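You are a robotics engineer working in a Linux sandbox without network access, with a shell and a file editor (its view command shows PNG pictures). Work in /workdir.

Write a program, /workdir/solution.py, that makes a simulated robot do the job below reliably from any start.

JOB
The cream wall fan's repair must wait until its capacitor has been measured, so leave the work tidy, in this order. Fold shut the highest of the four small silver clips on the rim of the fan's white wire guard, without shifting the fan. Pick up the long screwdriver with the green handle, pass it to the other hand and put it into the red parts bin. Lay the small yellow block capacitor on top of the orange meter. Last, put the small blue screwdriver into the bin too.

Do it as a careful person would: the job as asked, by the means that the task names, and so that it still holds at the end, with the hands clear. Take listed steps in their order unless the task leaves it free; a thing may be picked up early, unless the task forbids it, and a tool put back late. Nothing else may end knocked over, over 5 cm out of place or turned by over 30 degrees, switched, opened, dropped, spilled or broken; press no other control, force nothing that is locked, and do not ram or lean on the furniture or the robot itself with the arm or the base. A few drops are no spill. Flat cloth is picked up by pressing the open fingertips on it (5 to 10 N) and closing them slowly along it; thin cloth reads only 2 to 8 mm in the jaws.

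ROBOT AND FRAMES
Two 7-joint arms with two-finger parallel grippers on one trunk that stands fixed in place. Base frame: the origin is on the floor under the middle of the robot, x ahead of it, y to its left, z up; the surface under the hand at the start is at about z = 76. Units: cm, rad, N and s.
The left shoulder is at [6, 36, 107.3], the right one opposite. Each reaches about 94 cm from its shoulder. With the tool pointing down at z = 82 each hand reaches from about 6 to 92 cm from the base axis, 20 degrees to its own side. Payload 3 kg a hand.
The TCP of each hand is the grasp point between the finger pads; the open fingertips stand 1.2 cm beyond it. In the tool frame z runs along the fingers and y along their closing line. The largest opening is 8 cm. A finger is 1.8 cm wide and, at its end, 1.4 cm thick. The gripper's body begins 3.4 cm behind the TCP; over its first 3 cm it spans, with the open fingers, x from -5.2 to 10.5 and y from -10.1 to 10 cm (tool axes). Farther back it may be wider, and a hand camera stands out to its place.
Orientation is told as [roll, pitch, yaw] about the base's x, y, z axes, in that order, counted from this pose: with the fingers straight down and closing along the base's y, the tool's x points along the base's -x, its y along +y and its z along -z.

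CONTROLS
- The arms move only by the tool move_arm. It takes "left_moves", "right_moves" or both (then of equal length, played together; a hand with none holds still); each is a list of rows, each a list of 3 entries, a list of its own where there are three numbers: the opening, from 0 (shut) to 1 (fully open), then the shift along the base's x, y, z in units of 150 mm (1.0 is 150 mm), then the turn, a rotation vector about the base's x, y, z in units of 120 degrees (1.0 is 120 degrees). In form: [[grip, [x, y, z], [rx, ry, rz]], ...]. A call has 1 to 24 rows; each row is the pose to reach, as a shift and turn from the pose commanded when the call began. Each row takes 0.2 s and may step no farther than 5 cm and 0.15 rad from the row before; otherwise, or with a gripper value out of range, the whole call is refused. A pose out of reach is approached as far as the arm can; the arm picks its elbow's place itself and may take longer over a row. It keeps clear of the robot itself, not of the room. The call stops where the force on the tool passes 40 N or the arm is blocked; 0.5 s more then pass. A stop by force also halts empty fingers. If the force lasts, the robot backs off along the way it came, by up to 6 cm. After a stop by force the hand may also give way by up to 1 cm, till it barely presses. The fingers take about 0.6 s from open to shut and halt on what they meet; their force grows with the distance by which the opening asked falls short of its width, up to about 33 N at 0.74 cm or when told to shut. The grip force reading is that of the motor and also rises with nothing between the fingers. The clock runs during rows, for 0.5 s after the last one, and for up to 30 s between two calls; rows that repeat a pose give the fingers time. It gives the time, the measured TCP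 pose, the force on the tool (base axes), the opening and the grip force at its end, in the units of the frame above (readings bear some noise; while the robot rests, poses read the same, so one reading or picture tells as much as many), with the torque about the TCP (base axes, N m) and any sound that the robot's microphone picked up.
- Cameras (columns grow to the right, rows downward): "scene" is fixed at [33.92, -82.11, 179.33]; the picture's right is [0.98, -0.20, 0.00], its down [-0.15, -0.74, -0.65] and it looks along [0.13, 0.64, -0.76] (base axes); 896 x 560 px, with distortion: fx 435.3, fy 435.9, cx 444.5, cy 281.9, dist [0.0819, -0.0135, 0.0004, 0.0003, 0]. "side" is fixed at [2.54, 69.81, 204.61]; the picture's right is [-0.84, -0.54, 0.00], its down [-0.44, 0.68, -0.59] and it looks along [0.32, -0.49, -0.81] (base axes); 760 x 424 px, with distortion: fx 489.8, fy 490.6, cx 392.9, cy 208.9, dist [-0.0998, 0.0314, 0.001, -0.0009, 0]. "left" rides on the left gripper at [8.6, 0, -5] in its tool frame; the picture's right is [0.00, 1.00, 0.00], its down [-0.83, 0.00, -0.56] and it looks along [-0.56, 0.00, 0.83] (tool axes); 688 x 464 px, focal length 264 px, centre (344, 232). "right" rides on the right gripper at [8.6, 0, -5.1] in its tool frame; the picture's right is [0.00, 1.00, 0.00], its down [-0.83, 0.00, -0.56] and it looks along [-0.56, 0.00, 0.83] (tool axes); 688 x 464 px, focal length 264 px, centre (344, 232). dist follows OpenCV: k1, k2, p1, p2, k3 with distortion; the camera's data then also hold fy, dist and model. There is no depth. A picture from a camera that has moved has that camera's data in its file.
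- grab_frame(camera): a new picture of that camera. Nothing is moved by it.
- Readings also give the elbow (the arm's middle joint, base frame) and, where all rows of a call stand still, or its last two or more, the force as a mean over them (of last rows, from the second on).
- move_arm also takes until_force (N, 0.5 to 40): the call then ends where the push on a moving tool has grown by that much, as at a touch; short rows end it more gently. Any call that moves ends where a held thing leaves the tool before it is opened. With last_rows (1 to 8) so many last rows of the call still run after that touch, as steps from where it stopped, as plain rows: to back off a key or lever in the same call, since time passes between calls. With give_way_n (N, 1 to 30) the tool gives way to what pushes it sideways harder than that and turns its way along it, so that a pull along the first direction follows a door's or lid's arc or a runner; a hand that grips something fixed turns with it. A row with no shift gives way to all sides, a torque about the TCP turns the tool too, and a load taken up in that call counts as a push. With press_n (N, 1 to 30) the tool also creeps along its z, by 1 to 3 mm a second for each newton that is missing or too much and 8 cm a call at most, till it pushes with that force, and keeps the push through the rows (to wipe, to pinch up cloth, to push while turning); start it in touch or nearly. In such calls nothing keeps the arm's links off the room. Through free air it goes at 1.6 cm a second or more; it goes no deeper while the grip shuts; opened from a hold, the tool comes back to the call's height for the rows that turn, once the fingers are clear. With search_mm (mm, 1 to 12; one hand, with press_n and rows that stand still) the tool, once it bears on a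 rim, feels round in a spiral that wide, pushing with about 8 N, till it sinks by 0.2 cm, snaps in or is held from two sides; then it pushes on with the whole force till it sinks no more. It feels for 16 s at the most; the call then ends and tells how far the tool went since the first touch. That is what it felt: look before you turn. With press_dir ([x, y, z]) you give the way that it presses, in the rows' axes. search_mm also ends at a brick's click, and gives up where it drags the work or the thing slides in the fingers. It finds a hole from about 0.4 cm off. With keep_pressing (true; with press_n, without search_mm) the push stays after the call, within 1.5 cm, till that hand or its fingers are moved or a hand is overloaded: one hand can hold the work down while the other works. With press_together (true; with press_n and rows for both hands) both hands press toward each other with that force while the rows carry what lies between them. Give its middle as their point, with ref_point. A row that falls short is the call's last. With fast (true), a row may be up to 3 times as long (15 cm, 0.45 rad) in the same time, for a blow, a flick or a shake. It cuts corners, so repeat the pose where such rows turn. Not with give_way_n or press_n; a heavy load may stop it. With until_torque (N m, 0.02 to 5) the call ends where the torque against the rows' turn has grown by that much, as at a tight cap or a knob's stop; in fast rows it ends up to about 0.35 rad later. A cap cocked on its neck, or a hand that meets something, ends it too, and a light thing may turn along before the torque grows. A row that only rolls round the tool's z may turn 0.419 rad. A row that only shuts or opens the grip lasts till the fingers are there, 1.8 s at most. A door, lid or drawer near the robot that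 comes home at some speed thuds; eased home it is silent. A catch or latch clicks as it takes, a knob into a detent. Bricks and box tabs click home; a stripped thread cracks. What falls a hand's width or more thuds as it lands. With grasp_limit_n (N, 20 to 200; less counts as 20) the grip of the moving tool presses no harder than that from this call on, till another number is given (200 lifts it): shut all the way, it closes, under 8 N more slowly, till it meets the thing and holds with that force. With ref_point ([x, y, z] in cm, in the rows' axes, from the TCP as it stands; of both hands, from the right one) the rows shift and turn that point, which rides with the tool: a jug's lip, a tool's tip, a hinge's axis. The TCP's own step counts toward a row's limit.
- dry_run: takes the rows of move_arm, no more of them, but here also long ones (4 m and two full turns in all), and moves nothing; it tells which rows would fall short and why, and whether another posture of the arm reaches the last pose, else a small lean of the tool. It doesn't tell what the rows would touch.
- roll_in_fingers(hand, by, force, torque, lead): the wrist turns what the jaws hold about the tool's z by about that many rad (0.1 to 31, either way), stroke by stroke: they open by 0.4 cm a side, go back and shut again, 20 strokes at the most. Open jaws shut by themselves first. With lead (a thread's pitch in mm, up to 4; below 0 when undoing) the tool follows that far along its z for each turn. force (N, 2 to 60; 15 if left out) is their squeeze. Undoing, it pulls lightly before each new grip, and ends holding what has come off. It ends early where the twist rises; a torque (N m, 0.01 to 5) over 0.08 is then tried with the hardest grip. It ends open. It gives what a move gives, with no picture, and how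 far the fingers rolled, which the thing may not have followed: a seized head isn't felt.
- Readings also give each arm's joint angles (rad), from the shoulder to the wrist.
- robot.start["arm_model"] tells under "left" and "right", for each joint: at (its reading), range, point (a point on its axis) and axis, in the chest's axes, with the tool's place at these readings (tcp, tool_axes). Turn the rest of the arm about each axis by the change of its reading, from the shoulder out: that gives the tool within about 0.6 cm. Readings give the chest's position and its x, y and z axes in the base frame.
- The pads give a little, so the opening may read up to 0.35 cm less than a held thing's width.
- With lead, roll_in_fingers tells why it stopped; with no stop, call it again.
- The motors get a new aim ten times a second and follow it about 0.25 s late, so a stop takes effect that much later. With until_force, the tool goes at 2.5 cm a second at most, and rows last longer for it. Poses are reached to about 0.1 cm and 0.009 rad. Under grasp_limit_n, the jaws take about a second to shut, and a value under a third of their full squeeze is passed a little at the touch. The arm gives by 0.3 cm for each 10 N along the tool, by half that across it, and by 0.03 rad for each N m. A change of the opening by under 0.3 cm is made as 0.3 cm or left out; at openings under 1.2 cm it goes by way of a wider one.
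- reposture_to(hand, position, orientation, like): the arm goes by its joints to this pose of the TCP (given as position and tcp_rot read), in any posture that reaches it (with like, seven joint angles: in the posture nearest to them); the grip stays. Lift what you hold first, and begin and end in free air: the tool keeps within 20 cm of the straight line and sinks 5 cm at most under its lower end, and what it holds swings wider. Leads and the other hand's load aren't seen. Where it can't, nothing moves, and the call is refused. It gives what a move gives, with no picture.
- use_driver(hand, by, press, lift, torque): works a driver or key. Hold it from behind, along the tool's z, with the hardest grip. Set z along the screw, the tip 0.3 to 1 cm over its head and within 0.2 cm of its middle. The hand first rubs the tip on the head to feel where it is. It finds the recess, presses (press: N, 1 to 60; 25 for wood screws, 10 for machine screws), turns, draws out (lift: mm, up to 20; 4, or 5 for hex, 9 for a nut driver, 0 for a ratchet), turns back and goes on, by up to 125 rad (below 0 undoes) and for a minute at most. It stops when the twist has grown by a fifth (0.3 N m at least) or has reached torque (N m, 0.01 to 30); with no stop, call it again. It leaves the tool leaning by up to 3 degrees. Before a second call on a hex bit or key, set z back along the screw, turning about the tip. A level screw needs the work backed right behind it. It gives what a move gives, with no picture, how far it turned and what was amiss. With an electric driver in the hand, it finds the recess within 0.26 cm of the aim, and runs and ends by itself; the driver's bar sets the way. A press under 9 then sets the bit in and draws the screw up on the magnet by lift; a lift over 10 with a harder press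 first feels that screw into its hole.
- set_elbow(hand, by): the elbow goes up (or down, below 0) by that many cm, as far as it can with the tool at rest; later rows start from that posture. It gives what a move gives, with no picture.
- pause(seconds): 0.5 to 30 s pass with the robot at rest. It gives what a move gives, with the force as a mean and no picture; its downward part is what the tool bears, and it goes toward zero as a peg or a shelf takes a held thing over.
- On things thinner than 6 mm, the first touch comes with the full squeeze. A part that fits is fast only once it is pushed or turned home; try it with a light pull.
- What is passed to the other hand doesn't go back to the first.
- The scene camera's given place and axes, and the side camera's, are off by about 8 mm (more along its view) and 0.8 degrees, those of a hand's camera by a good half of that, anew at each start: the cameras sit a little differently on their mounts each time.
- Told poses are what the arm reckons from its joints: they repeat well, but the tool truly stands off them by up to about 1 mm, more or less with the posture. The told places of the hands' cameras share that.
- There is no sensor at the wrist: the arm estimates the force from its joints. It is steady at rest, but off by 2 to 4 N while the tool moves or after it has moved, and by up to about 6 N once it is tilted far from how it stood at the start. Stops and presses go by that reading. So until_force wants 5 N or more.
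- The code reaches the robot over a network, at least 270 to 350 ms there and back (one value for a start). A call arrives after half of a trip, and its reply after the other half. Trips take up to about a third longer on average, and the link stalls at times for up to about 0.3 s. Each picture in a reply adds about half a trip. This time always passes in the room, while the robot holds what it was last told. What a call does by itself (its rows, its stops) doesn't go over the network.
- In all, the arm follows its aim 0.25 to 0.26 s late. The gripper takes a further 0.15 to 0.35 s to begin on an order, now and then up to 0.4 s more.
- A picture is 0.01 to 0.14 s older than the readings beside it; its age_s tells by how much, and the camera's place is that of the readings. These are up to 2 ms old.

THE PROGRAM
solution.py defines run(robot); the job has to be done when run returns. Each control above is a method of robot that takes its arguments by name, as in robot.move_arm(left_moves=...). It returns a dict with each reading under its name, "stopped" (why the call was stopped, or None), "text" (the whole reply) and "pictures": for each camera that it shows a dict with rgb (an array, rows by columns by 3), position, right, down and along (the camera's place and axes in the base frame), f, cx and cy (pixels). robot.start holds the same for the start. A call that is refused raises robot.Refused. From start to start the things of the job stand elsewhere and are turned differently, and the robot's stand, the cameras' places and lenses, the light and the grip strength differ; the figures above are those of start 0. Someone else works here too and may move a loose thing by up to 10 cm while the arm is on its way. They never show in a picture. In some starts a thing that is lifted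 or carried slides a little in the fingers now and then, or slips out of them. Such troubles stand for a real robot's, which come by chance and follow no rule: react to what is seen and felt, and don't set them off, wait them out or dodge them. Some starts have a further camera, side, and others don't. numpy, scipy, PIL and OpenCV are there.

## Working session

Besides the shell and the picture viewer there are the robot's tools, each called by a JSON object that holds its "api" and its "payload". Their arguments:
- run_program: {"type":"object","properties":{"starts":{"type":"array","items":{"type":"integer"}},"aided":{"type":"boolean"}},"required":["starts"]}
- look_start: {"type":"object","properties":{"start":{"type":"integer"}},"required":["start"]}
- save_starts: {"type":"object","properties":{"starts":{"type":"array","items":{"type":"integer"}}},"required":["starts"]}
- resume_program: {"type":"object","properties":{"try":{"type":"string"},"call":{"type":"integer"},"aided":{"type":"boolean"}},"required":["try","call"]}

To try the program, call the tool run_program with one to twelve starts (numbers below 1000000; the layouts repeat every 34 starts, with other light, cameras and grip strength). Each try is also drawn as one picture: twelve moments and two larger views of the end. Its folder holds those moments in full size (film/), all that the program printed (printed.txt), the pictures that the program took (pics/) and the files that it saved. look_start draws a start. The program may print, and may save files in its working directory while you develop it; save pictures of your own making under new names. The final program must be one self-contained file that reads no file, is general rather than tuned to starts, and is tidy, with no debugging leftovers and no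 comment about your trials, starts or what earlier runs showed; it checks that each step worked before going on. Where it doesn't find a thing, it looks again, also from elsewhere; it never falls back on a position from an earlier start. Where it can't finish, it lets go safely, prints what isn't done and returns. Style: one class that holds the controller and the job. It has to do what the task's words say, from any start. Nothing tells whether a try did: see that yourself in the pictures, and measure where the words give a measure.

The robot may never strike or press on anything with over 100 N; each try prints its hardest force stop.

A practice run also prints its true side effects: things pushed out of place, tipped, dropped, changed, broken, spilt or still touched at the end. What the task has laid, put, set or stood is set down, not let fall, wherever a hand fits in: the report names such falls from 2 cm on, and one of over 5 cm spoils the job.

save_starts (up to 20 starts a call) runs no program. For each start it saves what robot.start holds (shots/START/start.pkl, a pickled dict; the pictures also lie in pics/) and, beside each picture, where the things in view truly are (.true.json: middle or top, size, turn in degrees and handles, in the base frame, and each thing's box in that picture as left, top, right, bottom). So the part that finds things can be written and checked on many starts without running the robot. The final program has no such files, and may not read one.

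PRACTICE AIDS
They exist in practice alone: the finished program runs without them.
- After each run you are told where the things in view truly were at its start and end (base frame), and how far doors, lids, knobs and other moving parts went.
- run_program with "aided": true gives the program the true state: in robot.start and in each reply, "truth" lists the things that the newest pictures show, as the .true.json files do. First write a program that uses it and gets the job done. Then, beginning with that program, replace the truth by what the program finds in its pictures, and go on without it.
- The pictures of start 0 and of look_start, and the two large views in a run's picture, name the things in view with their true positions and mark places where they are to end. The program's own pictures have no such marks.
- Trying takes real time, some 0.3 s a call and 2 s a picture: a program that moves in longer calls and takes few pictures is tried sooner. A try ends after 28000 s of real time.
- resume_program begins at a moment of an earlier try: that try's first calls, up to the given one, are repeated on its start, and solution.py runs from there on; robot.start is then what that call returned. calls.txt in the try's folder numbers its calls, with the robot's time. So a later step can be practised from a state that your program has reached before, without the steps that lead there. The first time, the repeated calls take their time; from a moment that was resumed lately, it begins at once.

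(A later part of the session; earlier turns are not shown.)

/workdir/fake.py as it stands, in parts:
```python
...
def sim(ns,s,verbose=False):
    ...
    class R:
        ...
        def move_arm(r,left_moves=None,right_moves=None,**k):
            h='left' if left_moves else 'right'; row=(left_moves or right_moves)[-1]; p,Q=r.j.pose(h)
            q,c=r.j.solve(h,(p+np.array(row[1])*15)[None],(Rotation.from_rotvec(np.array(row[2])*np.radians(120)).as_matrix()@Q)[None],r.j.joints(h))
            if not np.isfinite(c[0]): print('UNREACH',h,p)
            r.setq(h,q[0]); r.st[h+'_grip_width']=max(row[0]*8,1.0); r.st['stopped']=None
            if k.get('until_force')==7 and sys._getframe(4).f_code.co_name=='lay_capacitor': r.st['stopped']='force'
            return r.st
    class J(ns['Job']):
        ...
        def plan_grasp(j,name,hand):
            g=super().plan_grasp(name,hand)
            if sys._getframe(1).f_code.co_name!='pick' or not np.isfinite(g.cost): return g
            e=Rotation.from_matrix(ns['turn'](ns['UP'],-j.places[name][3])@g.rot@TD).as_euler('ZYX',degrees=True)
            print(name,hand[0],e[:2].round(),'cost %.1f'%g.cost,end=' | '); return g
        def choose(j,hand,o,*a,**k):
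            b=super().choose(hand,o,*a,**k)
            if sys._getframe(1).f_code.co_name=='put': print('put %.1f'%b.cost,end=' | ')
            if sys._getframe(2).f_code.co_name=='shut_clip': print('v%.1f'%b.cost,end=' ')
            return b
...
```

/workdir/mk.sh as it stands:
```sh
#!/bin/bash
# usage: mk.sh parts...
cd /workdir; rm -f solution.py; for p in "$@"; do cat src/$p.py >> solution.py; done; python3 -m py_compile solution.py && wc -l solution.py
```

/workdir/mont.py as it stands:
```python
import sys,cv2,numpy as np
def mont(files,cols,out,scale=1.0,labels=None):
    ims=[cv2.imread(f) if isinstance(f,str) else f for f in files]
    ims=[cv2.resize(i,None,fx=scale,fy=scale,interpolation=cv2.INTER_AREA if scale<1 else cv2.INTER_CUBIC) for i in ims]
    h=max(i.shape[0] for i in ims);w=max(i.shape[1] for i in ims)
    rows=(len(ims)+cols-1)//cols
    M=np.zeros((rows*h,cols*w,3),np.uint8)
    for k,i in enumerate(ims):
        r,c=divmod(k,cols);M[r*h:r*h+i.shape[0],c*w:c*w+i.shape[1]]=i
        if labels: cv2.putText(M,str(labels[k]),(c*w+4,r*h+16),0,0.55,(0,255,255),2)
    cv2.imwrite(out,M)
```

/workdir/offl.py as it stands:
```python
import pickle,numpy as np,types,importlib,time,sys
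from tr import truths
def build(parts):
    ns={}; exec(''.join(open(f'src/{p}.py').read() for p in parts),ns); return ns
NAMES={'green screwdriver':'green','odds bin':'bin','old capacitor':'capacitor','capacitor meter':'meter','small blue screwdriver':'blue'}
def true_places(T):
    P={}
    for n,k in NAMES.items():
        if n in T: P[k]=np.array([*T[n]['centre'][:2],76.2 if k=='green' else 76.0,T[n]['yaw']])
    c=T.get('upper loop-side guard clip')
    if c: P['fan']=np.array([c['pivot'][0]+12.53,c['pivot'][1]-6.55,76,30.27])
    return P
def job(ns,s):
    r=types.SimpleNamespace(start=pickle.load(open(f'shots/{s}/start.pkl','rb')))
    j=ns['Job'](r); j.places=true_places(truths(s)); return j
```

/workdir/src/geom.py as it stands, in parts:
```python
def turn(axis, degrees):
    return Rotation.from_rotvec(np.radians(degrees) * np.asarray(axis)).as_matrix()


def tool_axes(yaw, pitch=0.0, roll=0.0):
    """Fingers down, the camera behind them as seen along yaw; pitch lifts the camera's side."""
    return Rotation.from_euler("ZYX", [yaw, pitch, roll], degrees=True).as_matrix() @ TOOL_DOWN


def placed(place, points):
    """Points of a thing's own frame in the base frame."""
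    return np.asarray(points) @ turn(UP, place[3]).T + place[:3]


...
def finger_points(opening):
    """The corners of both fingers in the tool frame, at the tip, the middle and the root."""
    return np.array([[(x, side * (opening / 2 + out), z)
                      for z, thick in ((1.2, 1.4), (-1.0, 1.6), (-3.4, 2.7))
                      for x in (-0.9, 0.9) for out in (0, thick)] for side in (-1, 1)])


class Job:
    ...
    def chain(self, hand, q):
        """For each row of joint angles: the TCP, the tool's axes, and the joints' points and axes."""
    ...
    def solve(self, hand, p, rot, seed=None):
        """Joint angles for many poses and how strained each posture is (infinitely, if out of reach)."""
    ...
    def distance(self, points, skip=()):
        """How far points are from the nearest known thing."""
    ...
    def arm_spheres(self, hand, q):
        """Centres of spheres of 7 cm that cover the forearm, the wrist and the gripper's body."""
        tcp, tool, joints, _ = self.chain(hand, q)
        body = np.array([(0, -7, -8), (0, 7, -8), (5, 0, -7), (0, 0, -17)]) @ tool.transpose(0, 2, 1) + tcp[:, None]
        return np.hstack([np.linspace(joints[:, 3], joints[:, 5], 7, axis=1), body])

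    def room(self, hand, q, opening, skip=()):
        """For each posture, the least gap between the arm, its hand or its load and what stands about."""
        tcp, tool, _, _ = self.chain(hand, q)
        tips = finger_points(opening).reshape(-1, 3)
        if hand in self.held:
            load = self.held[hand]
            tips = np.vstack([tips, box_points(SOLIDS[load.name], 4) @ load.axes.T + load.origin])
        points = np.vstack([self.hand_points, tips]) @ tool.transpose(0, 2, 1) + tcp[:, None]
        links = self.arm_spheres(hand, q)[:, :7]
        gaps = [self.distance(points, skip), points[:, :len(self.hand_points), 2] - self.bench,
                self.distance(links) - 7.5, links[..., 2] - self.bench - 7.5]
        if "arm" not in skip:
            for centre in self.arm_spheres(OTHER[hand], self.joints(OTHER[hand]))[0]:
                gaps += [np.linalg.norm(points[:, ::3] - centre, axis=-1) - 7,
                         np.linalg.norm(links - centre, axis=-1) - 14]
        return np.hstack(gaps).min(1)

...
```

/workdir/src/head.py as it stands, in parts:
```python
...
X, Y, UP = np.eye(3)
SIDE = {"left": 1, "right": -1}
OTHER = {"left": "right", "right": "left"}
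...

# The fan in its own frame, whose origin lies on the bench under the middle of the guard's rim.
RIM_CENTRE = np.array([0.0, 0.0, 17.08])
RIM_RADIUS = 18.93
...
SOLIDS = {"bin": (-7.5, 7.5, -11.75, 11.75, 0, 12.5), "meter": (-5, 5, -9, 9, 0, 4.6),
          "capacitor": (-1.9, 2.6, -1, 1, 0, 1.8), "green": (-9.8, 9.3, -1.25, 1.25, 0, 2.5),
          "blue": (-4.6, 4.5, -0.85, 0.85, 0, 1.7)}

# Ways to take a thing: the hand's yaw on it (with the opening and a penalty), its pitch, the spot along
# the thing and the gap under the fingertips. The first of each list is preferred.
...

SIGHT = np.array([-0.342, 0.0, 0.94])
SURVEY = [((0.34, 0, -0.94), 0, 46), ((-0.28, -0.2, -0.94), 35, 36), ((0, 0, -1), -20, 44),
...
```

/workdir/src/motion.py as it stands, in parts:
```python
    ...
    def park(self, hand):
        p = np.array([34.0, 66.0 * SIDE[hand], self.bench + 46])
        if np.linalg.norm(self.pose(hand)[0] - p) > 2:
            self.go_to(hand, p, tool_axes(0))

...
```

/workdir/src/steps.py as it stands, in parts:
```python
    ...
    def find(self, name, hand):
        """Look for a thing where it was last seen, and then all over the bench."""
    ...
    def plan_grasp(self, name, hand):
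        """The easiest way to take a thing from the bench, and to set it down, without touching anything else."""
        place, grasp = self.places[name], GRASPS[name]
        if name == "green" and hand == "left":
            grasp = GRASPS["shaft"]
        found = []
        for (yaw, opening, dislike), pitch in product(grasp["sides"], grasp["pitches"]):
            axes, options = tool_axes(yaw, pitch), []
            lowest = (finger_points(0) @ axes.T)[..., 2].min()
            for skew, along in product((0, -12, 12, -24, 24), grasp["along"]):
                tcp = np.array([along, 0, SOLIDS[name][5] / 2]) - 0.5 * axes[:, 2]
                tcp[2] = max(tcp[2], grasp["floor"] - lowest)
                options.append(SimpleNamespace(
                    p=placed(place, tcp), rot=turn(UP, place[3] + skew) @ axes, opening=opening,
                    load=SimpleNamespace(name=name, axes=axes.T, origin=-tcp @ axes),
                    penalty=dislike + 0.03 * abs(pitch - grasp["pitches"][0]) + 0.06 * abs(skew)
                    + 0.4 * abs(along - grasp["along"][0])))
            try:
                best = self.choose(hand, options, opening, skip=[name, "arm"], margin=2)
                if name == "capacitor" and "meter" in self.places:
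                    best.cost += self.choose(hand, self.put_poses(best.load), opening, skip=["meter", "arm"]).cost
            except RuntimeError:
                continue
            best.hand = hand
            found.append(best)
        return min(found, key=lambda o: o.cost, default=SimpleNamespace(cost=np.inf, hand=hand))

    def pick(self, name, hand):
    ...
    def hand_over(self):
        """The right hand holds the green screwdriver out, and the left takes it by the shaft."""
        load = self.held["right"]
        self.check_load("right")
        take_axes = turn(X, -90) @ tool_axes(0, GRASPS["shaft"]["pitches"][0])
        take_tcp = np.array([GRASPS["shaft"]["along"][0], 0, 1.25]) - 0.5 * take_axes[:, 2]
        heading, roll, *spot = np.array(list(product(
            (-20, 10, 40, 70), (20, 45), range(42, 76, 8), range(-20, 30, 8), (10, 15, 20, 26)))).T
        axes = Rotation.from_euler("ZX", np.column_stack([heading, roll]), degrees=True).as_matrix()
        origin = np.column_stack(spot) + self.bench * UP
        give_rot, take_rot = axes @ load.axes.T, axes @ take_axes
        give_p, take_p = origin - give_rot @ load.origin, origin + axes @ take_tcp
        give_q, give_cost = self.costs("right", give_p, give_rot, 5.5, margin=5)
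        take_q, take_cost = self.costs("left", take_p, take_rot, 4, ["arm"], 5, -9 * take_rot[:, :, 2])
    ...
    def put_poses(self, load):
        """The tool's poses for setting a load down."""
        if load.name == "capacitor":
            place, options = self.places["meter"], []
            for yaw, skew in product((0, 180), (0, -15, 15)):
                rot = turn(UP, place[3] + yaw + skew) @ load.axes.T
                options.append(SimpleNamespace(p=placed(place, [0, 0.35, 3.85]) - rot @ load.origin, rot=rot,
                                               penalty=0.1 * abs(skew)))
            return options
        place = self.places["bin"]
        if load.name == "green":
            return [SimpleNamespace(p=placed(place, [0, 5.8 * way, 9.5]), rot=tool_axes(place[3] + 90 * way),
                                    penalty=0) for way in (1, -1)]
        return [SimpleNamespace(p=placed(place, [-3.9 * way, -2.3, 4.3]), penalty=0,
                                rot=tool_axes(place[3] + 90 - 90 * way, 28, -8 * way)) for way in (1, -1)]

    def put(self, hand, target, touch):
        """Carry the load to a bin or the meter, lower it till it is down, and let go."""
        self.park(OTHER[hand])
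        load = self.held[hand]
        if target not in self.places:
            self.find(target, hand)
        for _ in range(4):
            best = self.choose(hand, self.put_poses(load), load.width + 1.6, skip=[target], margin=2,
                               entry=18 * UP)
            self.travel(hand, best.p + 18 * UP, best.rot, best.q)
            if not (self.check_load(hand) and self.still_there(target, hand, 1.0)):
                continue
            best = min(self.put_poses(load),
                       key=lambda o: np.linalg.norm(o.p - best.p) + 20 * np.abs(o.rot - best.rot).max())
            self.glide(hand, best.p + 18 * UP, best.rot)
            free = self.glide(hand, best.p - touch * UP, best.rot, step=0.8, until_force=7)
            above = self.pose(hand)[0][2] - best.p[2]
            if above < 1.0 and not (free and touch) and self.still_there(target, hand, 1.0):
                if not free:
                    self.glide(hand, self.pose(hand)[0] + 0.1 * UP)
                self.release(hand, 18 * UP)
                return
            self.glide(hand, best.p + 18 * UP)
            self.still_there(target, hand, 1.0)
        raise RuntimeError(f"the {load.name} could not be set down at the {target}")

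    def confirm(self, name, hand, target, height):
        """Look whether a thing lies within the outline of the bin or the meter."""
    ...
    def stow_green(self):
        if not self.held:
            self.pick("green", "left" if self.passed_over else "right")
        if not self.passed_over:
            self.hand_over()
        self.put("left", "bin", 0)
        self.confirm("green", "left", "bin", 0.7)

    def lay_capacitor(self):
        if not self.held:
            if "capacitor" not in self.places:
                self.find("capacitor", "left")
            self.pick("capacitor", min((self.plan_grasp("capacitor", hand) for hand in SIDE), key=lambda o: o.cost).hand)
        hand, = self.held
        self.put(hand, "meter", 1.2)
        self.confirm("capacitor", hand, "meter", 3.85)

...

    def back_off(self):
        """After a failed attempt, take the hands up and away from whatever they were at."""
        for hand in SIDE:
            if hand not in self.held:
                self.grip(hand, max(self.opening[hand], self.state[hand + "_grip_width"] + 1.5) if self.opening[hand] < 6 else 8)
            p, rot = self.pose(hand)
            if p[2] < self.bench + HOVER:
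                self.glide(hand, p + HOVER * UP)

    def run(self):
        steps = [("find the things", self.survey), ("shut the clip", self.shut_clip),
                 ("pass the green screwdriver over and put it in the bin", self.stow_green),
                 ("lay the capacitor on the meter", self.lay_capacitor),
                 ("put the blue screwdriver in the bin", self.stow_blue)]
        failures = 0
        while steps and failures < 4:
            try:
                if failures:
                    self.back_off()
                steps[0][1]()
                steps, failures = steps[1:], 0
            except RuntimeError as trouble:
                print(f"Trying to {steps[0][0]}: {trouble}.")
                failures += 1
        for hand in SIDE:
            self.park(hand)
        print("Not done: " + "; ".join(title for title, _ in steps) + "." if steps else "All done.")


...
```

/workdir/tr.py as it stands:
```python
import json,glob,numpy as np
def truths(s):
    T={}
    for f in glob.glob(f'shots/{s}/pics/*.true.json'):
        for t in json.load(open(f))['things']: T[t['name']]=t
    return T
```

```bash
cd /workdir && python3 - <<'EOF'
from offl import *
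ns=build(['head','geom','motion','steps']); globals().update(ns)
j=job(ns,29)
pl=j.places['green']
for along in(-5.5,-6.5,-7.5,-8.3):
  for pitch in (30,40,45,50):
    ax=tool_axes(180,pitch); low=(finger_points(0)@ax.T)[...,2].min()
    t=np.array([along,0,1.25])-0.5*ax[:,2]; t[2]=max(t[2],0.35-low)
    p=placed(pl,t)[None]; R=(turn(UP,pl[3])@ax)[None]
    q,c=j.solve('right',p,R); e=j.chain('right',q)[0]-p
    print(along,pitch,p.round(1),q.round(2),c.round(2),e.round(2),j.room('right',q,5.5,['green','arm']).round(2))
EOF
```

```text
-5.5 30 [[ 92.6 -16.4  78. ]] [[ 0.38  1.62 -0.69  0.5   0.87  0.71  2.03]] [inf] [[-1.82 -4.62 -4.45]] [-4.57]
-5.5 40 [[ 92.5 -16.4  78. ]] [[ 0.16  1.44  0.13  0.74 -0.31  0.28 -2.94]] [0.68] [[-0. -0.  0.]] [-4.64]
-5.5 45 [[ 92.5 -16.4  78. ]] [[ 0.15  1.44  0.1   0.79 -0.38  0.14 -2.86]] [0.57] [[-0. -0. -0.]] [-5.98]
-5.5 50 [[ 92.4 -16.4  78. ]] [[ 0.16  1.46  0.05  0.78 -0.44  0.03 -2.75]] [0.59] [[0. 0. 0.]] [-6.62]
-6.5 30 [[ 91.6 -16.6  78. ]] [[ 0.17  1.43  0.13  0.68 -0.22  0.52 -3.02]] [0.83] [[-0. -0.  0.]] [-1.85]
-6.5 40 [[ 91.5 -16.6  78. ]] [[ 0.13  1.36  0.13  0.88 -0.38  0.21 -2.87]] [0.28] [[0. 0. 0.]] [-4.45]
-6.5 45 [[ 91.5 -16.6  78. ]] [[ 0.14  1.37  0.09  0.91 -0.46  0.09 -2.77]] [0.24] [[ 0.  0. -0.]] [-5.87]
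-6.5 50 [[ 91.4 -16.6  78. ]] [[ 0.16  1.4   0.01  0.9  -0.53 -0.03 -2.63]] [0.28] [[-0.  0.  0.]] [-6.72]
-7.5 30 [[ 90.6 -16.8  78. ]] [[ 0.14  1.33  0.16  0.85 -0.29  0.45 -2.97]] [0.35] [[0. 0. 0.]] [-1.58]
-7.5 40 [[ 90.5 -16.8  78. ]] [[ 0.12  1.31  0.12  0.99 -0.44  0.16 -2.81]] [0.19] [[-0.  0.  0.]] [-4.23]
-7.5 45 [[ 90.5 -16.8  78. ]] [[ 0.14  1.32  0.06  1.   -0.52  0.04 -2.69]] [0.2] [[ 0.  0. -0.]] [-5.55]
-7.5 50 [[ 90.5 -16.8  78. ]] [[ 0.18  1.34 -0.05  0.99 -0.58 -0.08 -2.54]] [0.24] [[ 0.  0. -0.]] [-6.08]
-8.3 30 [[ 89.8 -16.9  78. ]] [[ 0.12  1.28  0.16  0.95 -0.32  0.4  -2.94]] [0.21] [[-0. -0.  0.]] [-1.43]
-8.3 40 [[ 89.7 -16.9  78. ]] [[ 0.12  1.27  0.11  1.06 -0.47  0.13 -2.77]] [0.16] [[-0. -0. -0.]] [-3.99]
-8.3 45 [[ 89.7 -17.   78. ]] [[ 0.15  1.28  0.04  1.07 -0.55  0.   -2.64]] [0.17] [[-0. -0.  0.]] [-5.13]
-8.3 50 [[ 89.7 -17.   78. ]] [[ 0.21  1.31 -0.1   1.06 -0.59 -0.12 -2.49]] [0.23] [[ 0.  0. -0.]] [-5.65]
```

```bash
cd /workdir && python3 - <<'EOF'
from offl import *
ns=build(['head','geom','motion','steps']); globals().update(ns)
j=job(ns,29)
q=np.array([[ 0.14,1.33,0.16,0.85,-0.29,0.45,-2.97]])
t,R,P,A=j.chain('right',q); print(t,P.round(1),A.round(2))
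L=j.arm_spheres('right',q); print(L.round(1), j.distance(L).round(1))
EOF
python3 -c "
from mont import mont
import glob
print(glob.glob('/workdir/runs/007_start0/*.png'))"
```

```text
[[ 90.67776275 -16.45934078  78.48751521]] [[[  6.  -36.  107.3]
  [  6.  -36.  107.3]
  [ 36.4 -31.7 114.8]
  [ 38.1 -30.1 106.9]
  [ 73.4 -21.4  92. ]
  [ 73.4 -21.4  92. ]
  [ 85.8 -17.4  87.1]]] [[[ 0.    0.    1.  ]
  [-0.14  0.99  0.  ]
  [ 0.96  0.14  0.24]
  [-0.18  0.97  0.15]
  [ 0.79  0.23 -0.56]
  [-0.33  0.94 -0.08]
  [ 0.49  0.1  -0.86]]]
[[[ 38.1 -30.1 106.9]
  [ 44.  -28.7 104.5]
  [ 49.9 -27.2 102. ]
  [ 55.8 -25.8  99.5]
  [ 61.7 -24.3  97. ]
  [ 67.5 -22.9  94.5]
  [ 73.4 -21.4  92. ]
  [ 85.4 -10.4  85.4]
  [ 88.1 -24.1  85.4]
  [ 91.5 -16.3  87.1]
  [ 82.3 -18.1  93.2]]] [[19.6 16.4 13.7 11.   8.5  6.3  8.4  9.2  8.8  8.4 15.8]]
['/workdir/runs/007_start0/g3.png', '/workdir/runs/007_start0/g0.png', '/workdir/runs/007_start0/g4.png', '/workdir/runs/007_start0/b2.png', '/workdir/runs/007_start0/g3s.png', '/workdir/runs/007_start0/b0.png', '/workdir/runs/007_start0/g2.png', '/workdir/runs/007_start0/b3.png', '/workdir/runs/007_start0/g1.png', '/workdir/runs/007_start0/b1.png', '/workdir/runs/007_start0/film.png']
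```

View /workdir/runs/007_start0/g3s.png

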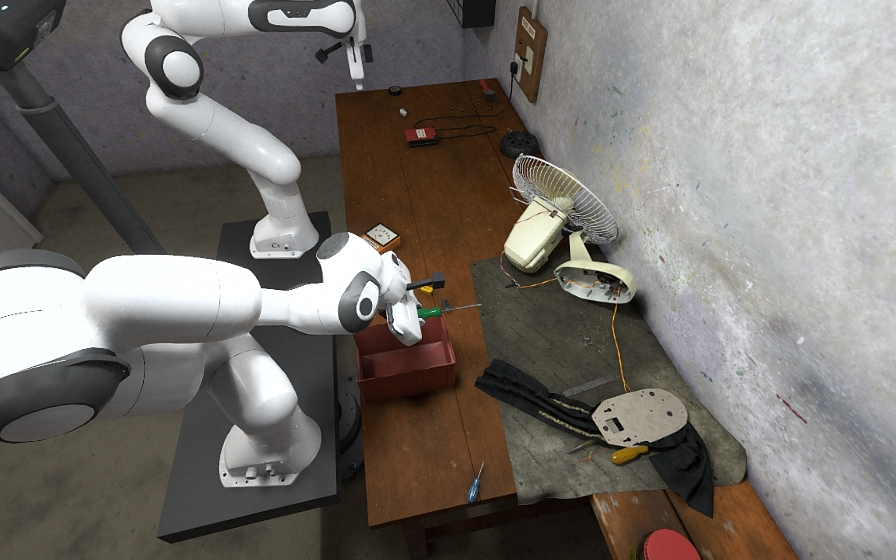

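```bash
cd /workdir && python3 - <<'EOF'
def edit(f,pairs):
    s=open(f).read()
    for a,b in pairs:
        assert a in s,a
        s=s.replace(a,b)
    open(f,'w').write(s)
edit('src/geom.py',[
('''        """Centres of spheres of 7 cm that cover the forearm, the wrist and the gripper's body."""
        tcp, tool, joints, _ = self.chain(hand, q)
        body = np.array([(0, -7, -8), (0, 7, -8), (5, 0, -7), (0, 0, -17)]) @ tool.transpose(0, 2, 1) + tcp[:, None]
        return np.hstack([np.linspace(joints[:, 3], joints[:, 5], 7, axis=1), body])
''','''        """Centres of the spheres that cover the forearm and the wrist, and then the gripper's body."""
        tcp, tool, joints, axes = self.chain(hand, q)
        forearm = joints[:, 5:6] - np.array(FOREARM) @ axes[:, 4:6]
        body = np.array([(0, -7, -8), (0, 7, -8), (6, 0, -7), (0, 0, -16)]) @ tool.transpose(0, 2, 1) + tcp[:, None]
        return np.hstack([forearm, body])
'''),
('self.arm_spheres(hand, q)[:, :7]','self.arm_spheres(hand, q)[:, :len(FOREARM)]'),
('self.distance(links) - 7.5, links[..., 2] - self.bench - 7.5]','self.distance(links) - LINK_RADIUS, links[..., 2] - self.bench - LINK_RADIUS]'),
('axis=-1) - 7,','axis=-1) - LINK_RADIUS,'),('axis=-1) - 14]','axis=-1) - 2 * LINK_RADIUS]'),
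])
edit('src/head.py',[
('''
# The fan in its own''','''# Spheres along the forearm: how far back from the wrist and how far to its side.
FOREARM = [(0, 0), (0, 7), (10, 6), (19, 2), (28, 0), (37, 0)]
LINK_RADIUS = 6.0

# The fan in its own'''),
])
s=open('src/head.py').read()
a=s.index('# Ways to take');b=s.index('SIGHT =')
s=s[:a]+'''# Ways to take a thing. A side is the hand's yaw on it, the spot along it, the opening and a penalty.
# The first pitch is preferred, and the fingertips stay a gap above the bench.
GRASPS = {
    "green": dict(sides=[(180, -5.5, 5.5, 0), (180, -6.5, 5.5, 0.4), (180, -7.5, 5.5, 0.8)],
                  pitches=(30, 20, 40, 10), gap=0.35),
    "shaft": dict(sides=[(0, 7.1, 4, 0)], pitches=(33, 42), gap=0.2),
    "capacitor": dict(sides=[(0, 0, 4.5, 0), (180, 0, 4.5, 0), (90, 0, 6.5, 1.5), (270, 0, 6.5, 1.5)],
                      pitches=(0, 15, 30, 45, -15, -30), gap=0.55),
    "blue": dict(sides=[(0, -3.1, 4.6, 0), (180, 3.0, 3.6, 1.2)], pitches=(15, 5, 25, -8, -20), gap=0.2)}

'''+s[b:]
open('src/head.py','w').write(s)
edit('src/steps.py',[
('for (yaw, opening, dislike), pitch in','for (yaw, along, opening, dislike), pitch in'),
('''            for skew, along in product((0, -12, 12, -24, 24), grasp["along"]):
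                tcp = np.array([along, 0, SOLIDS[name][5] / 2]) - 0.5 * axes[:, 2]
                tcp[2] = max(tcp[2], grasp["floor"] - lowest)
                options.append(SimpleNamespace(
                    p=placed(place, tcp), rot=turn(UP, place[3] + skew) @ axes, opening=opening,
                    load=SimpleNamespace(name=name, axes=axes.T, origin=-tcp @ axes),
                    penalty=dislike + 0.03 * abs(pitch - grasp["pitches"][0]) + 0.06 * abs(skew)
                    + 0.4 * abs(along - grasp["along"][0])))
''','''            spot = np.array([along, 0, 0])
            tcp = spot + SOLIDS[name][5] / 2 * UP - 0.5 * axes[:, 2]
            tcp[2] = max(tcp[2], grasp["gap"] - lowest)
            for skew in (0, -12, 12, -24, 24, -35, 35):
                options.append(SimpleNamespace(
                    p=placed(place, spot + turn(UP, skew) @ (tcp - spot)), rot=turn(UP, place[3] + skew) @ axes,
                    opening=opening, load=SimpleNamespace(name=name, axes=axes.T, origin=-tcp @ axes),
                    penalty=dislike + 0.03 * abs(pitch - grasp["pitches"][0]) + 0.04 * abs(skew) + (skew / 25) ** 2))
'''),
('''                if name == "capacitor" and "meter" in self.places:
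                    best.cost += self.choose(hand, self.put_poses(best.load), opening, skip=["meter", "arm"]).cost
''','''                if name != "green" and GOALS[name] in self.places:
                    best.cost += self.choose(hand, self.put_poses(best.load), opening, skip=[GOALS[name], "arm"]).cost
'''),
('GRASPS["shaft"]["along"][0]','GRASPS["shaft"]["sides"][0][1]'),
('placed(place, [-3.9 * way, -2.3, 4.3])','placed(place, [-4.45 * way, -2.3, 3.8])'),
('90 - 90 * way, 28, -8 * way','90 - 90 * way, 33, -8 * way'),
('''    def put(self, hand, target, touch):
        """Carry the load to a bin or the meter, lower it till it is down, and let go."""
        self.park(OTHER[hand])
        load = self.held[hand]
''','''    def put(self, hand):
        """Carry the load to the bin or the meter, lower it till it is down, and let go."""
        self.park(OTHER[hand])
        load = self.held[hand]
        target = GOALS[load.name]
        touch = 1.2 * (target == "meter")
'''),
('self.put("left", "bin", 0)','self.put("left")'),
])
s=open('src/steps.py').read()
a=s.index('    def lay_capacitor(');b=s.index('    def back_off(')
s=s[:a]+'''    def bring(self, name):
        """Take a thing to its goal with whichever hand does it more easily."""
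        if not self.held:
            if name not in self.places:
                self.find(name, "right")
            self.pick(name, min((self.plan_grasp(name, hand) for hand in SIDE), key=lambda o: o.cost).hand)
        hand, = self.held
        self.put(hand)
        self.confirm(name, hand, GOALS[name], 3.85 if name == "capacitor" else 0.7)

'''+s[b:]
s=s.replace('self.lay_capacitor)','lambda: self.bring("capacitor"))').replace('self.stow_blue)','lambda: self.bring("blue"))')
open('src/steps.py','w').write(s)
edit('src/head.py',[('SIGHT = np','GOALS = {"green": "bin", "capacitor": "meter", "blue": "bin"}\nSIGHT = np')])
edit('fake.py',[("sys._getframe(4).f_code.co_name=='lay_capacitor'","r.j.held[h].name=='capacitor'")])
EOF
sed -i "s/print(name,hand\[0\],/print(name[:3],hand[0],/" fake.py
(python3 fake.py 3 4 15 14 > /tmp/f1.txt &  python3 fake.py 18 19 29 22 > /tmp/f2.txt; wait); cat /tmp/f1.txt /tmp/f2.txt | tr -d '\n' | sed 's/\([0-9]\)s\([0-9]*:\)/\1s\n\2/g'; ./mk.sh head geom motion vis0 steps dev
```

```text
3: v0.0 v0.7 v1.2 v0.4 gre r [180.  30.] cost 0.2 | HO [ 73. -26.  98.] hd 70 | Trying to pass the green screwdriver over and put it in the bin: the left hand has no clear way there.Trying to pass the green screwdriver over and put it in the bin: the left hand has no clear way there.Trying to pass the green screwdriver over and put it in the bin: the left hand has no clear way there.Trying to pass the green screwdriver over and put it in the bin: the left hand has no clear way there.Not done: pass the green screwdriver over and put it in the bin; lay the capacitor on the meter; put the blue screwdriver in the bin.   16.6s
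4: v0.0 v0.7 v1.2 v0.4 gre r [180.  30.] cost 0.2 | HO [ 44.  26. 104.] hd 10 | Trying to pass the green screwdriver over and put it in the bin: the left hand has no clear way there.Trying to pass the green screwdriver over and put it in the bin: the left hand has no clear way there.Trying to pass the green screwdriver over and put it in the bin: the left hand has no clear way there.Trying to pass the green screwdriver over and put it in the bin: the left hand has no clear way there.Not done: pass the green screwdriver over and put it in the bin; lay the capacitor on the meter; put the blue screwdriver in the bin.   10.4s
15: v0.0 v0.7 v1.2 v0.4 gre r [180.  30.] cost 0.2 | HO [ 73. -26.  98.] hd 70 | Trying to pass the green screwdriver over and put it in the bin: the left hand has no clear way there.Trying to pass the green screwdriver over and put it in the bin: the left hand has no clear way there.Trying to pass the green screwdriver over and put it in the bin: the left hand has no clear way there.Trying to pass the green screwdriver over and put it in the bin: the left hand has no clear way there.Not done: pass the green screwdriver over and put it in the bin; lay the capacitor on the meter; put the blue screwdriver in the bin.   10.1s
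14: v0.1 v0.7 v1.6 v0.4 gre r [180.  30.] cost 0.2 | HO [ 54.  24. 104.] hd 40 | Trying to pass the green screwdriver over and put it in the bin: the left hand has no clear way there.Trying to pass the green screwdriver over and put it in the bin: the left hand has no clear way there.Trying to pass the green screwdriver over and put it in the bin: the left hand has no clear way there.Trying to pass the green screwdriver over and put it in the bin: the left hand has no clear way there.Not done: pass the green screwdriver over and put it in the bin; lay the capacitor on the meter; put the blue screwdriver in the bin.   8.8s
18: v0.0 v0.7 v1.1 v0.3 gre r [180.  30.] cost 0.3 | HO [52. 26. 98.] hd 10 | Trying to pass the green screwdriver over and put it in the bin: the left hand has no clear way there.Trying to pass the green screwdriver over and put it in the bin: the left hand has no clear way there.Trying to pass the green screwdriver over and put it in the bin: the left hand has no clear way there.Trying to pass the green screwdriver over and put it in the bin: the left hand has no clear way there.Not done: pass the green screwdriver over and put it in the bin; lay the capacitor on the meter; put the blue screwdriver in the bin.   14.5s
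19: v0.0 v0.7 v1.2 v0.4 gre r [180.  30.] cost 0.2 | HO [ 44.  26. 104.] hd 10 | Trying to pass the green screwdriver over and put it in the bin: the left hand has no clear way there.Trying to pass the green screwdriver over and put it in the bin: the left hand has no clear way there.Trying to pass the green screwdriver over and put it in the bin: the left hand has no clear way there.Trying to pass the green screwdriver over and put it in the bin: the left hand has no clear way there.Not done: pass the green screwdriver over and put it in the bin; lay the capacitor on the meter; put the blue screwdriver in the bin.   10.7s
29: v1.4 v1.2 v0.5 v0.5 gre r [180.  30.] cost 1.3 | HO [ 60.  23. 104.] hd 40 | put 4.4 | Trying to pass the green screwdriver over and put it in the bin: the left arm has no clear way.put 4.4 | Trying to pass the green screwdriver over and put it in the bin: the left arm has no clear way.put 4.4 | Trying to pass the green screwdriver over and put it in the bin: the left arm has no clear way.put 4.4 | Trying to pass the green screwdriver over and put it in the bin: the left arm has no clear way.Not done: pass the green screwdriver over and put it in the bin; lay the capacitor on the meter; put the blue screwdriver in the bin.   9.5s
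22: v0.1 v0.7 v1.0 v0.4 gre r [180.  30.] cost 0.2 | HO [ 73. -26.  98.] hd 70 | Trying to pass the green screwdriver over and put it in the bin: the left hand has no clear way there.Trying to pass the green screwdriver over and put it in the bin: the left hand has no clear way there.Trying to pass the green screwdriver over and put it in the bin: the left hand has no clear way there.Trying to pass the green screwdriver over and put it in the bin: the left hand has no clear way there.Not done: pass the green screwdriver over and put it in the bin; lay the capacitor on the meter; put the blue screwdriver in the bin.   9.7s657 solution.py
```

```bash
cd /workdir && python3 - <<'EOF'
from offl import *
ns=build(['head','geom','motion','steps']); globals().update(ns)
j=job(ns,3)
for h in SIDE:
    t,R,P,A=j.chain(h,j.joints(h)); print(t,P.round(1),A.round(2))
    print(j.arm_spheres(h,j.joints(h)).round(1))
EOF
sed -n 18,40p src/head.py
```

```text
[[ 49.22503096  29.06168644 121.62072105]] [[[  6.   36.  107.3]
  [  6.   36.  107.3]
  [ -5.9  36.6 136.5]
  [  1.7  35.5 139.7]
  [ 40.5  30.2 142.3]
  [ 40.5  30.2 142.3]
  [ 49.2  29.1 131.6]]] [[[ 0.    0.   -1.  ]
  [ 0.05  1.    0.  ]
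  [ 0.38 -0.02 -0.93]
  [ 0.13  0.99  0.03]
  [-0.98  0.13  0.14]
  [ 0.13  0.99  0.  ]
  [ 0.   -0.    1.  ]]]
[[[ 40.5  30.2 142.3]
  [ 39.6  23.2 142.3]
  [ 49.6  23.  140.9]
  [ 58.9  25.8 139.6]
  [ 68.   26.6 138.3]
  [ 76.8  25.5 137. ]
  [ 49.2  22.1 129.6]
  [ 49.2  36.1 129.6]
  [ 43.2  29.1 128.6]
  [ 49.2  29.  137.6]]]
[[ 54.8583109  -15.26249762 123.91988563]] [[[  6.  -36.  107.3]
  [  6.  -36.  107.3]
  [  3.3 -36.9 138.8]
  [ 10.9 -33.7 139.5]
  [ 46.8 -18.7 144.6]
  [ 46.8 -18.7 144.6]
  [ 54.9 -15.3 133.9]]] [[[ 0.    0.    1.  ]
  [-0.3   0.95  0.  ]
  [-0.09 -0.03  1.  ]
  [-0.39  0.92 -0.01]
  [ 0.92  0.38 -0.08]
  [-0.38  0.92  0.  ]
  [-0.    0.   -1.  ]]]
[[[ 46.8 -18.7 144.6]
  [ 49.5 -25.1 144.6]
  [ 39.9 -28.  145.4]
  [ 30.1 -27.8 146.2]
  [ 21.  -29.4 146.9]
  [ 12.7 -32.8 147.6]
  [ 54.9 -22.3 131.9]
  [ 54.9  -8.3 131.9]
  [ 48.9 -15.3 130.9]
  [ 54.9 -15.3 139.9]]]
TOOL_DOWN = np.diag([-1.0, 1.0, -1.0])
BENCH_HEIGHT = 76.0
CAMERA_IN_TOOL = np.array([8.6, 0.0, -5.05])
HOVER = 14.0

# The hand as boxes in the tool frame: (x0, x1, y0, y1, z0, z1).
HAND_BOXES = [(-2, 2, -10.2, 10.2, -11, -3.4), (-5.2, -2.8, -1.8, 1.8, -8.5, -4.6),
              (8.0, 11.0, -1.4, 1.4, -8.3, -5.1), (3, 8, -0.6, 0.6, -10, -8),
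              (-4.5, 4.5, -4.5, 4.5, -16, -11), (-3.2, 3.2, -10, 10, -16, -11)]
# Spheres along the forearm: how far back from the wrist and how far to its side.
FOREARM = [(0, 0), (0, 7), (10, 6), (19, 2), (28, 0), (37, 0)]
LINK_RADIUS = 6.0

# The fan in its own frame, whose origin lies on the bench under the middle of the guard's rim.
RIM_CENTRE = np.array([0.0, 0.0, 17.08])
RIM_RADIUS = 18.93
FAN_AXIS = np.array([0.859, 0.0, 0.512])
CLIP_RADIAL = np.array([-0.397, 0.632, 0.666])
CLIP_TANGENT = np.cross(FAN_AXIS, CLIP_RADIAL)
FAN_BODY = [(-6.4, 0, 13.2, 7.5), (-10.3, 0, 10.9, 7.5), (-14.6, 0, 8.4, 7), (-18.5, 0, 6.1, 6),
            (-15.6, -19.8, 5.5, 6), (-12.8, -24.9, 9, 6), (-10, -30, 13, 6), (-15.1, -18.9, 12, 6),
            (-11.4, -24.5, 17, 6)]
```

```bash
cd /workdir && cat > ed.py <<'EOF'
def edit(f,pairs):
    f=f if '/' in f or f.endswith('.py') else f'/workdir/src/{f}.py'
    s=open(f).read()
    for a,b in pairs:
        assert a in s,a
        s=s.replace(a,b)
    open(f,'w').write(s)
def between(f,a,b,new):
    f=f'/workdir/src/{f}.py'; s=open(f).read(); i=s.index(a); j=s.index(b,i) if b else len(s)
    open(f,'w').write(s[:i]+new+s[j:])
EOF
python3 - <<'EOF'
from ed import *
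edit('geom',[('''        forearm = joints[:, 5:6] - np.array(FOREARM) @ axes[:, 4:6]
''','''        axes[:, 4] *= np.sign(np.sum(axes[:, 4] * (joints[:, 5] - joints[:, 3]), axis=1, keepdims=True))
        forearm = joints[:, 5:6] - np.array(FOREARM) @ axes[:, 4:6]
''')])
EOF
cat > fk.sh <<'EOF'
#!/bin/bash
A=(); B=(); i=0; for s in "$@"; do if (( i%2 )); then B+=($s); else A+=($s); fi; i=$((i+1)); done
OMP_NUM_THREADS=1 python3 fake.py ${A[@]} > /tmp/f1.txt & OMP_NUM_THREADS=1 python3 fake.py ${B[@]} > /tmp/f2.txt; wait
cat /tmp/f1.txt /tmp/f2.txt | tr -d '\n' | sed 's/\([0-9]\)s\([0-9]*:\)/\1s\n\2/g' | cut -c1-330 | sort -n
EOF
chmod +x fk.sh; ./fk.sh 3 4 15 14 18 19 29 22;  ./mk.sh head geom motion vis0 steps dev
```

```text
3: v0.0 v0.7 v0.6 v0.4 gre r [180.  30.] cost 0.2 | HO [44. 29. 92.] hd -20 | put 0.0 | cap r [0. 0.] cost 3.3 | put 0.0 | blu r [-35.  25.] cost 3.8 | put 0.1 | All done.   23.3s
4: v0.0 v0.7 v0.6 v0.4 gre r [180.  30.] cost 0.2 | HO [36. 29. 93.] hd -20 | put 0.0 | cap r [180.   0.] cost 0.1 | put 0.1 | blu l [180.   5.] cost 1.6 | put 0.1 | All done.   24.7s
14: v0.1 v0.7 v0.6 v0.3 gre r [180.  30.] cost 0.2 | HO [44. 21. 93.] hd -20 | put 0.0 | cap l [180.  15.] cost 0.9 | put 0.1 | blu l [0. 5.] cost 1.5 | put 0.1 | All done.   21.6s
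15: v0.0 v0.7 v0.6 v0.4 gre r [180.  30.] cost 0.2 | HO [36. 10. 93.] hd 10 | put 0.0 | cap r [180.   0.] cost 0.1 | put 0.0 | blu l [35. -8.] cost 4.3 | put 0.0 | All done.   21.3s
18: v0.0 v0.7 v0.6 v0.4 gre r [180.  30.] cost 0.3 | HO [36. 10. 93.] hd 10 | put 0.0 | cap l [-12.  30.] cost 3.2 | put 0.4 | blu r [180. -20.] cost 3.4 | put 0.3 | All done.   26.1s
19: v0.0 v0.7 v0.6 v0.4 gre r [180.  30.] cost 0.2 | HO [44. 29. 92.] hd -20 | put 0.0 | cap l [-78. -30.] cost 5.9 | put 0.2 | blu l [-0. -8.] cost 2.4 | put 0.0 | All done.   21.2s
22: v0.1 v0.7 v0.6 v0.3 gre r [180.  30.] cost 0.2 | HO [52. 18. 93.] hd 10 | put 0.0 | cap l [ 90. -15.] cost 2.2 | put 0.2 | blu r [180.  25.] cost 2.7 | put 0.1 | All done.   27.2s
29: v1.4 v0.7 v0.6 v0.5 gre r [180.  30.] cost 1.3 | HO [60. 23. 93.] hd 40 | put 0.1 | cap r [0. 0.] cost 0.1 | put 0.1 | blu r [ 0. 15.] cost 0.2 | put 0.0 | All done.   28.3s
658 solution.py
```

{"api": "run_program", "payload": {"starts": [0,1], "aided": true}}

```text
start 0: the program ran to its end; ended at 161 s after 87 calls; force stops 0; side effects: green screwdriver is still touched; picture: runs/008_start0/film.png
truly, at the start (base frame, cm): upper loop-side guard clip middle [78.3, 22.6, 106.0], turned to 80.0 degrees (shut 0.0, open 80.0); green screwdriver middle [83.2, -30.3, 77.4], turned 11.0 degrees; odds bin middle [35.5, -23.6, 82.2], turned -90.0 degrees; old capacitor middle [45.2, 2.3, 76.9], turned 146.0 degrees; capacitor meter middle [30.5, 23.3, 78.3], turned -54.0 degrees; small blue screwdriver middle [47.1, -53.8, 76.8], turned 56.0 degrees
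truly, at the end (base frame, cm): green screwdriver middle [28.0, 66.1, 117.7], turned 0.0 degrees; odds bin middle [35.5, -23.6, 82.2], turned -90.0 degrees; old capacitor middle [45.2, 2.3, 76.9], turned 146.0 degrees; capacitor meter middle [30.5, 23.3, 78.3], turned -54.0 degrees; small blue screwdriver middle [47.1, -53.8, 76.8], turned 56.0 degrees
truly, parts that move: upper loop-side guard clip turns from 0 (shut) to 80 (open) degrees: 80 at the start, 0.1 to 80 on the way, 0.1 at the end; pliers handle turns from 0 (shut) to 32 (open) degrees: 0.2 at the start, 0.2 to 0.2 on the way, 0.2 at the end; meter test key slides from 0 (shut) to 2 (open) mm: -0 at the start, -0 to -0 on the way, -0 at the end; fan head turns from 0 (shut) to 35 (open) degrees: 0.1 at the start, 0.1 to 0.1 on the way, 0.1 at the end; fan rotor turns from 0 (shut) to 360 (open) degrees: -0 at the start, -0.1 to -0 on the way, -0.1 at the end; fan tilt joint turns from 0 (shut) to 25 (open) degrees: -0 at the start, -0 to -0 on the way, 0 at the end; meter needle turns from 0 (shut) to 90 (open) degrees: 0 at the start, 0 to 0 on the way, 0 at the end; upper neck-side guard clip turns from 0 (shut) to 80 (open) degrees: 80 at the start, 80 to 80 on the way, 80 at the end
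, 2.0, 0.3, -0.2] 
  [pic 23 right stow_green.hand_over.check_load]
  [pic 24 left stow_green.hand_over.check_load]
  load green believed [ 58.8 -20.3  86.9] yaw 70 el 0 true [58.7, -20.3, 86.8] 70.0 45
  134 hand_over/move l [61.1, -13.3, 87.1] F[-2.0, 0.0, -1.0] w5.03 g0 q[0.7, 0.7, 0.0, 1.7, 2.0, 0.3, -0.2] 
  [pic 25 left stow_green.hand_over]
  137 hand_over/move l [61.1, -13.2, 87.1] F[-2.0, -0.0, -2.0] w0.47 g33 q[0.7, 0.7, 0.0, 1.7, 2.0, 0.3, -0.2] 
  139 release/move r [57.3, -25.9, 87.3] F[-1.0, 2.0, -2.0] w3.94 g0 q[0.1, 0.5, -0.2, 1.9, 0.8, 1.4, 1.6] 
  140 release/move r [58.2, -27.4, 88.6] F[-1.0, 3.0, -2.0] w3.94 g0 q[0.1, 0.5, -0.2, 1.9, 0.8, 1.5, 1.6] 
  142 release/move r [60.9, -32.0, 92.8] F[-0.0, 2.0, -3.0] w3.94 g0 q[0.0, 0.5, -0.2, 1.8, 0.7, 1.6, 1.7] 
  146 go_to/repo r [34.0, -66.0, 122.0] F[2.0, 1.0, 2.0] w3.94 g0 q[-0.8, -0.5, -0.0, 2.2, -0.0, 1.4, -0.8] 
  149 travel/move l [61.1, -13.3, 110.0] F[-1.0, 1.0, -2.0] w0.47 g33 q[0.8, 0.3, -0.0, 1.8, 1.2, 0.3, 0.6] 
  149 put/repo l [61.1, -13.3, 110.0] F[-1.0, 1.0, -2.0] w0.47 g33 q[0.8, 0.3, -0.0, 1.8, 1.2, 0.3, 0.6] 
Trying to pass the green screwdriver over and put it in the bin: a move was refused: it found no way there; nothing moved.
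  151 back_off/move r [34.0, -66.0, 122.0] F[0.0, 1.0, 2.0] w5.46 g0 q[-0.8, -0.5, -0.0, 2.2, -0.0, 1.4, -0.8] 
  151 put/repo l [61.1, -13.3, 110.0] F[-1.0, 1.0, -2.0] w0.47 g33 q[0.8, 0.3, -0.0, 1.8, 1.2, 0.3, 0.6] 
Trying to pass the green screwdriver over and put it in the bin: a move was refused: it found no way there; nothing moved.
  153 back_off/move r [34.0, -66.0, 122.0] F[0.0, 1.0, 2.0] w6.94 g0 q[-0.8, -0.5, -0.0, 2.2, -0.0, 1.4, -0.8] 
  153 put/repo l [61.1, -13.3, 110.0] F[-1.0, 1.0, -2.0] w0.47 g33 q[0.8, 0.3, -0.0, 1.8, 1.2, 0.3, 0.6] 
Trying to pass the green screwdriver over and put it in the bin: a move was refused: it found no way there; nothing moved.
  156 back_off/move r [34.0, -66.0, 122.0] F[0.0, 1.0, 2.0] w7.96 g0 q[-0.8, -0.5, -0.0, 2.2, -0.0, 1.4, -0.8] 
  156 put/repo l [61.1, -13.3, 110.0] F[-1.0, 1.0, -2.0] w0.47 g33 q[0.8, 0.3, -0.0, 1.8, 1.2, 0.3, 0.6] 
Trying to pass the green screwdriver over and put it in the bin: a move was refused: it found no way there; nothing moved.
  160 go_to/repo l [34.0, 66.0, 122.0] F[0.0, -1.0, 1.0] w0.47 g33 q[-0.8, -0.5, -0.0, 2.2, -0.0, 1.4, -0.8] 
Not done: pass the green screwdriver over and put it in the bin; lay the capacitor on the meter; put the blue screwdriver in the bin.

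start 1: the program ran to its end; ended at 282 s after 144 calls; force stops 0; side effects: none; picture: runs/008_start1/film.png
truly, at the start (base frame, cm): upper loop-side guard clip middle [83.3, 37.7, 106.0], turned to 80.0 degrees (shut 0.0, open 80.0); green screwdriver middle [88.2, -15.2, 77.4], turned 11.0 degrees; odds bin middle [43.9, -10.3, 82.2], turned -17.0 degrees; old capacitor middle [50.3, 12.4, 76.9], turned -33.0 degrees; capacitor meter middle [40.2, 25.3, 78.3], turned -52.0 degrees; small blue screwdriver middle [34.2, -39.7, 76.8], turned -24.0 degrees
truly, at the end (base frame, cm): green screwdriver middle [43.9, -10.3, 77.6], turned -107.0 degrees; odds bin middle [43.9, -10.3, 82.2], turned -17.0 degrees; old capacitor middle [40.5, 25.5, 80.5], turned -52.0 degrees; capacitor meter middle [40.2, 25.4, 78.3], turned -52.0 degrees; small blue screwdriver middle [34.2, -39.7, 76.8], turned -24.0 degrees
truly, parts that move: upper loop-side guard clip turns from 0 (shut) to 80 (open) degrees: 80 at the start, 0.1 to 80 on the way, 0.1 at the end; pliers handle turns from 0 (shut) to 32 (open) degrees: 0.2 at the start, 0.2 to 0.2 on the way, 0.2 at the end; meter test key slides from 0 (shut) to 2 (open) mm: -0 at the start, -0 to -0 on the way, -0 at the end; fan head turns from 0 (shut) to 35 (open) degrees: 0.1 at the start, 0.1 to 0.2 on the way, 0.2 at the end; fan rotor turns from 0 (shut) to 360 (open) degrees: -0 at the start, -0.1 to -0 on the way, -0.1 at the end; fan tilt joint turns from 0 (shut) to 25 (open) degrees: -0 at the start, -0 to -0 on the way, -0 at the end; meter needle turns from 0 (shut) to 90 (open) degrees: 0 at the start, 0 to 0 on the way, 0 at the end; fan speed knob turns from 0 (shut) to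 135 (open) degrees: 0 at the start, 0 to 0 on the way, 0 at the end
1 g0 q[0.7, 0.3, 0.0, 1.7, 0.1, 1.5, 0.2] 
  246 back_off/move r [34.0, -66.0, 122.0] F[-0.0, -2.0, 0.0] w8.01 g0 q[-0.8, -0.5, -0.0, 2.2, -0.0, 1.4, -0.8] 
  250 pick/move l [47.5, -3.2, 104.3] F[-2.0, -1.0, -0.0] w8.01 g0 q[0.7, 0.3, 0.0, 1.7, 0.1, 1.5, 0.2] 
  250 look_at/repo l [47.5, -3.2, 104.3] F[-2.0, -1.0, -0.0] w8.01 g0 q[0.7, 0.3, 0.0, 1.7, 0.1, 1.5, 0.2] 
  253 look_at/repo l [47.5, -3.2, 104.3] F[-1.0, -1.0, -0.0] w8.01 g0 q[0.7, 0.3, 0.0, 1.7, 0.1, 1.5, 0.2] 
  [pic 38 left <lambda>.bring.pick.find.look_at]
  253 pick/repo l [47.5, -3.2, 104.3] F[-1.0, -1.0, -0.0] w8.01 g0 q[0.7, 0.3, 0.0, 1.7, 0.1, 1.5, 0.2] 
Trying to put the blue screwdriver in the bin: a move was refused: it found no way there; nothing moved.
  256 back_off/move l [47.5, -3.2, 104.3] F[-1.0, -1.0, -0.0] w8.01 g0 q[0.7, 0.3, 0.0, 1.7, 0.1, 1.5, 0.2] 
  257 back_off/move r [34.0, -66.0, 122.0] F[-0.0, -2.0, 0.0] w8.01 g0 q[-0.8, -0.5, -0.0, 2.2, -0.0, 1.4, -0.8] 
  262 pick/move l [47.5, -3.2, 104.3] F[-1.0, -1.0, -0.0] w8.01 g0 q[0.7, 0.3, 0.0, 1.7, 0.1, 1.5, 0.2] 
  262 look_at/repo l [47.5, -3.2, 104.3] F[-1.0, -1.0, -0.0] w8.01 g0 q[0.7, 0.3, 0.0, 1.7, 0.1, 1.5, 0.2] 
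  265 look_at/repo l [47.5, -3.2, 104.3] F[-1.0, -1.0, -0.0] w8.01 g0 q[0.7, 0.3, 0.0, 1.7, 0.1, 1.5, 0.2] 
  [pic 39 left <lambda>.bring.pick.find.look_at]
  265 pick/repo l [47.5, -3.2, 104.3] F[-1.0, -1.0, -0.0] w8.01 g0 q[0.7, 0.3, 0.0, 1.7, 0.1, 1.5, 0.2] 
Trying to put the blue screwdriver in the bin: a move was refused: it found no way there; nothing moved.
  269 back_off/move l [47.5, -3.2, 104.3] F[-1.0, -1.0, -0.0] w8.01 g0 q[0.7, 0.3, 0.0, 1.7, 0.1, 1.5, 0.2] 
  270 back_off/move r [34.0, -66.0, 122.0] F[-1.0, -2.0, 0.0] w8.01 g0 q[-0.8, -0.5, -0.0, 2.2, -0.0, 1.4, -0.8] 
  274 pick/move l [47.5, -3.2, 104.3] F[-1.0, -1.0, -0.0] w8.01 g0 q[0.7, 0.3, 0.0, 1.7, 0.1, 1.5, 0.2] 
  274 look_at/repo l [47.5, -3.2, 104.3] F[-1.0, -1.0, -0.0] w8.01 g0 q[0.7, 0.3, 0.0, 1.7, 0.1, 1.5, 0.2] 
  276 look_at/repo l [47.5, -3.2, 104.3] F[-1.0, -2.0, -0.0] w8.01 g0 q[0.7, 0.3, 0.0, 1.7, 0.1, 1.5, 0.2] 
  [pic 40 left <lambda>.bring.pick.find.look_at]
  276 pick/repo l [47.5, -3.2, 104.3] F[-1.0, -2.0, -0.0] w8.01 g0 q[0.7, 0.3, 0.0, 1.7, 0.1, 1.5, 0.2] 
Trying to put the blue screwdriver in the bin: a move was refused: it found no way there; nothing moved.
  281 go_to/repo l [34.0, 66.0, 122.0] F[-0.0, -1.0, 1.0] w8.01 g0 q[-0.8, -0.5, -0.0, 2.2, -0.0, 1.5, -0.8] 
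Not done: put the blue screwdriver in the bin.
```

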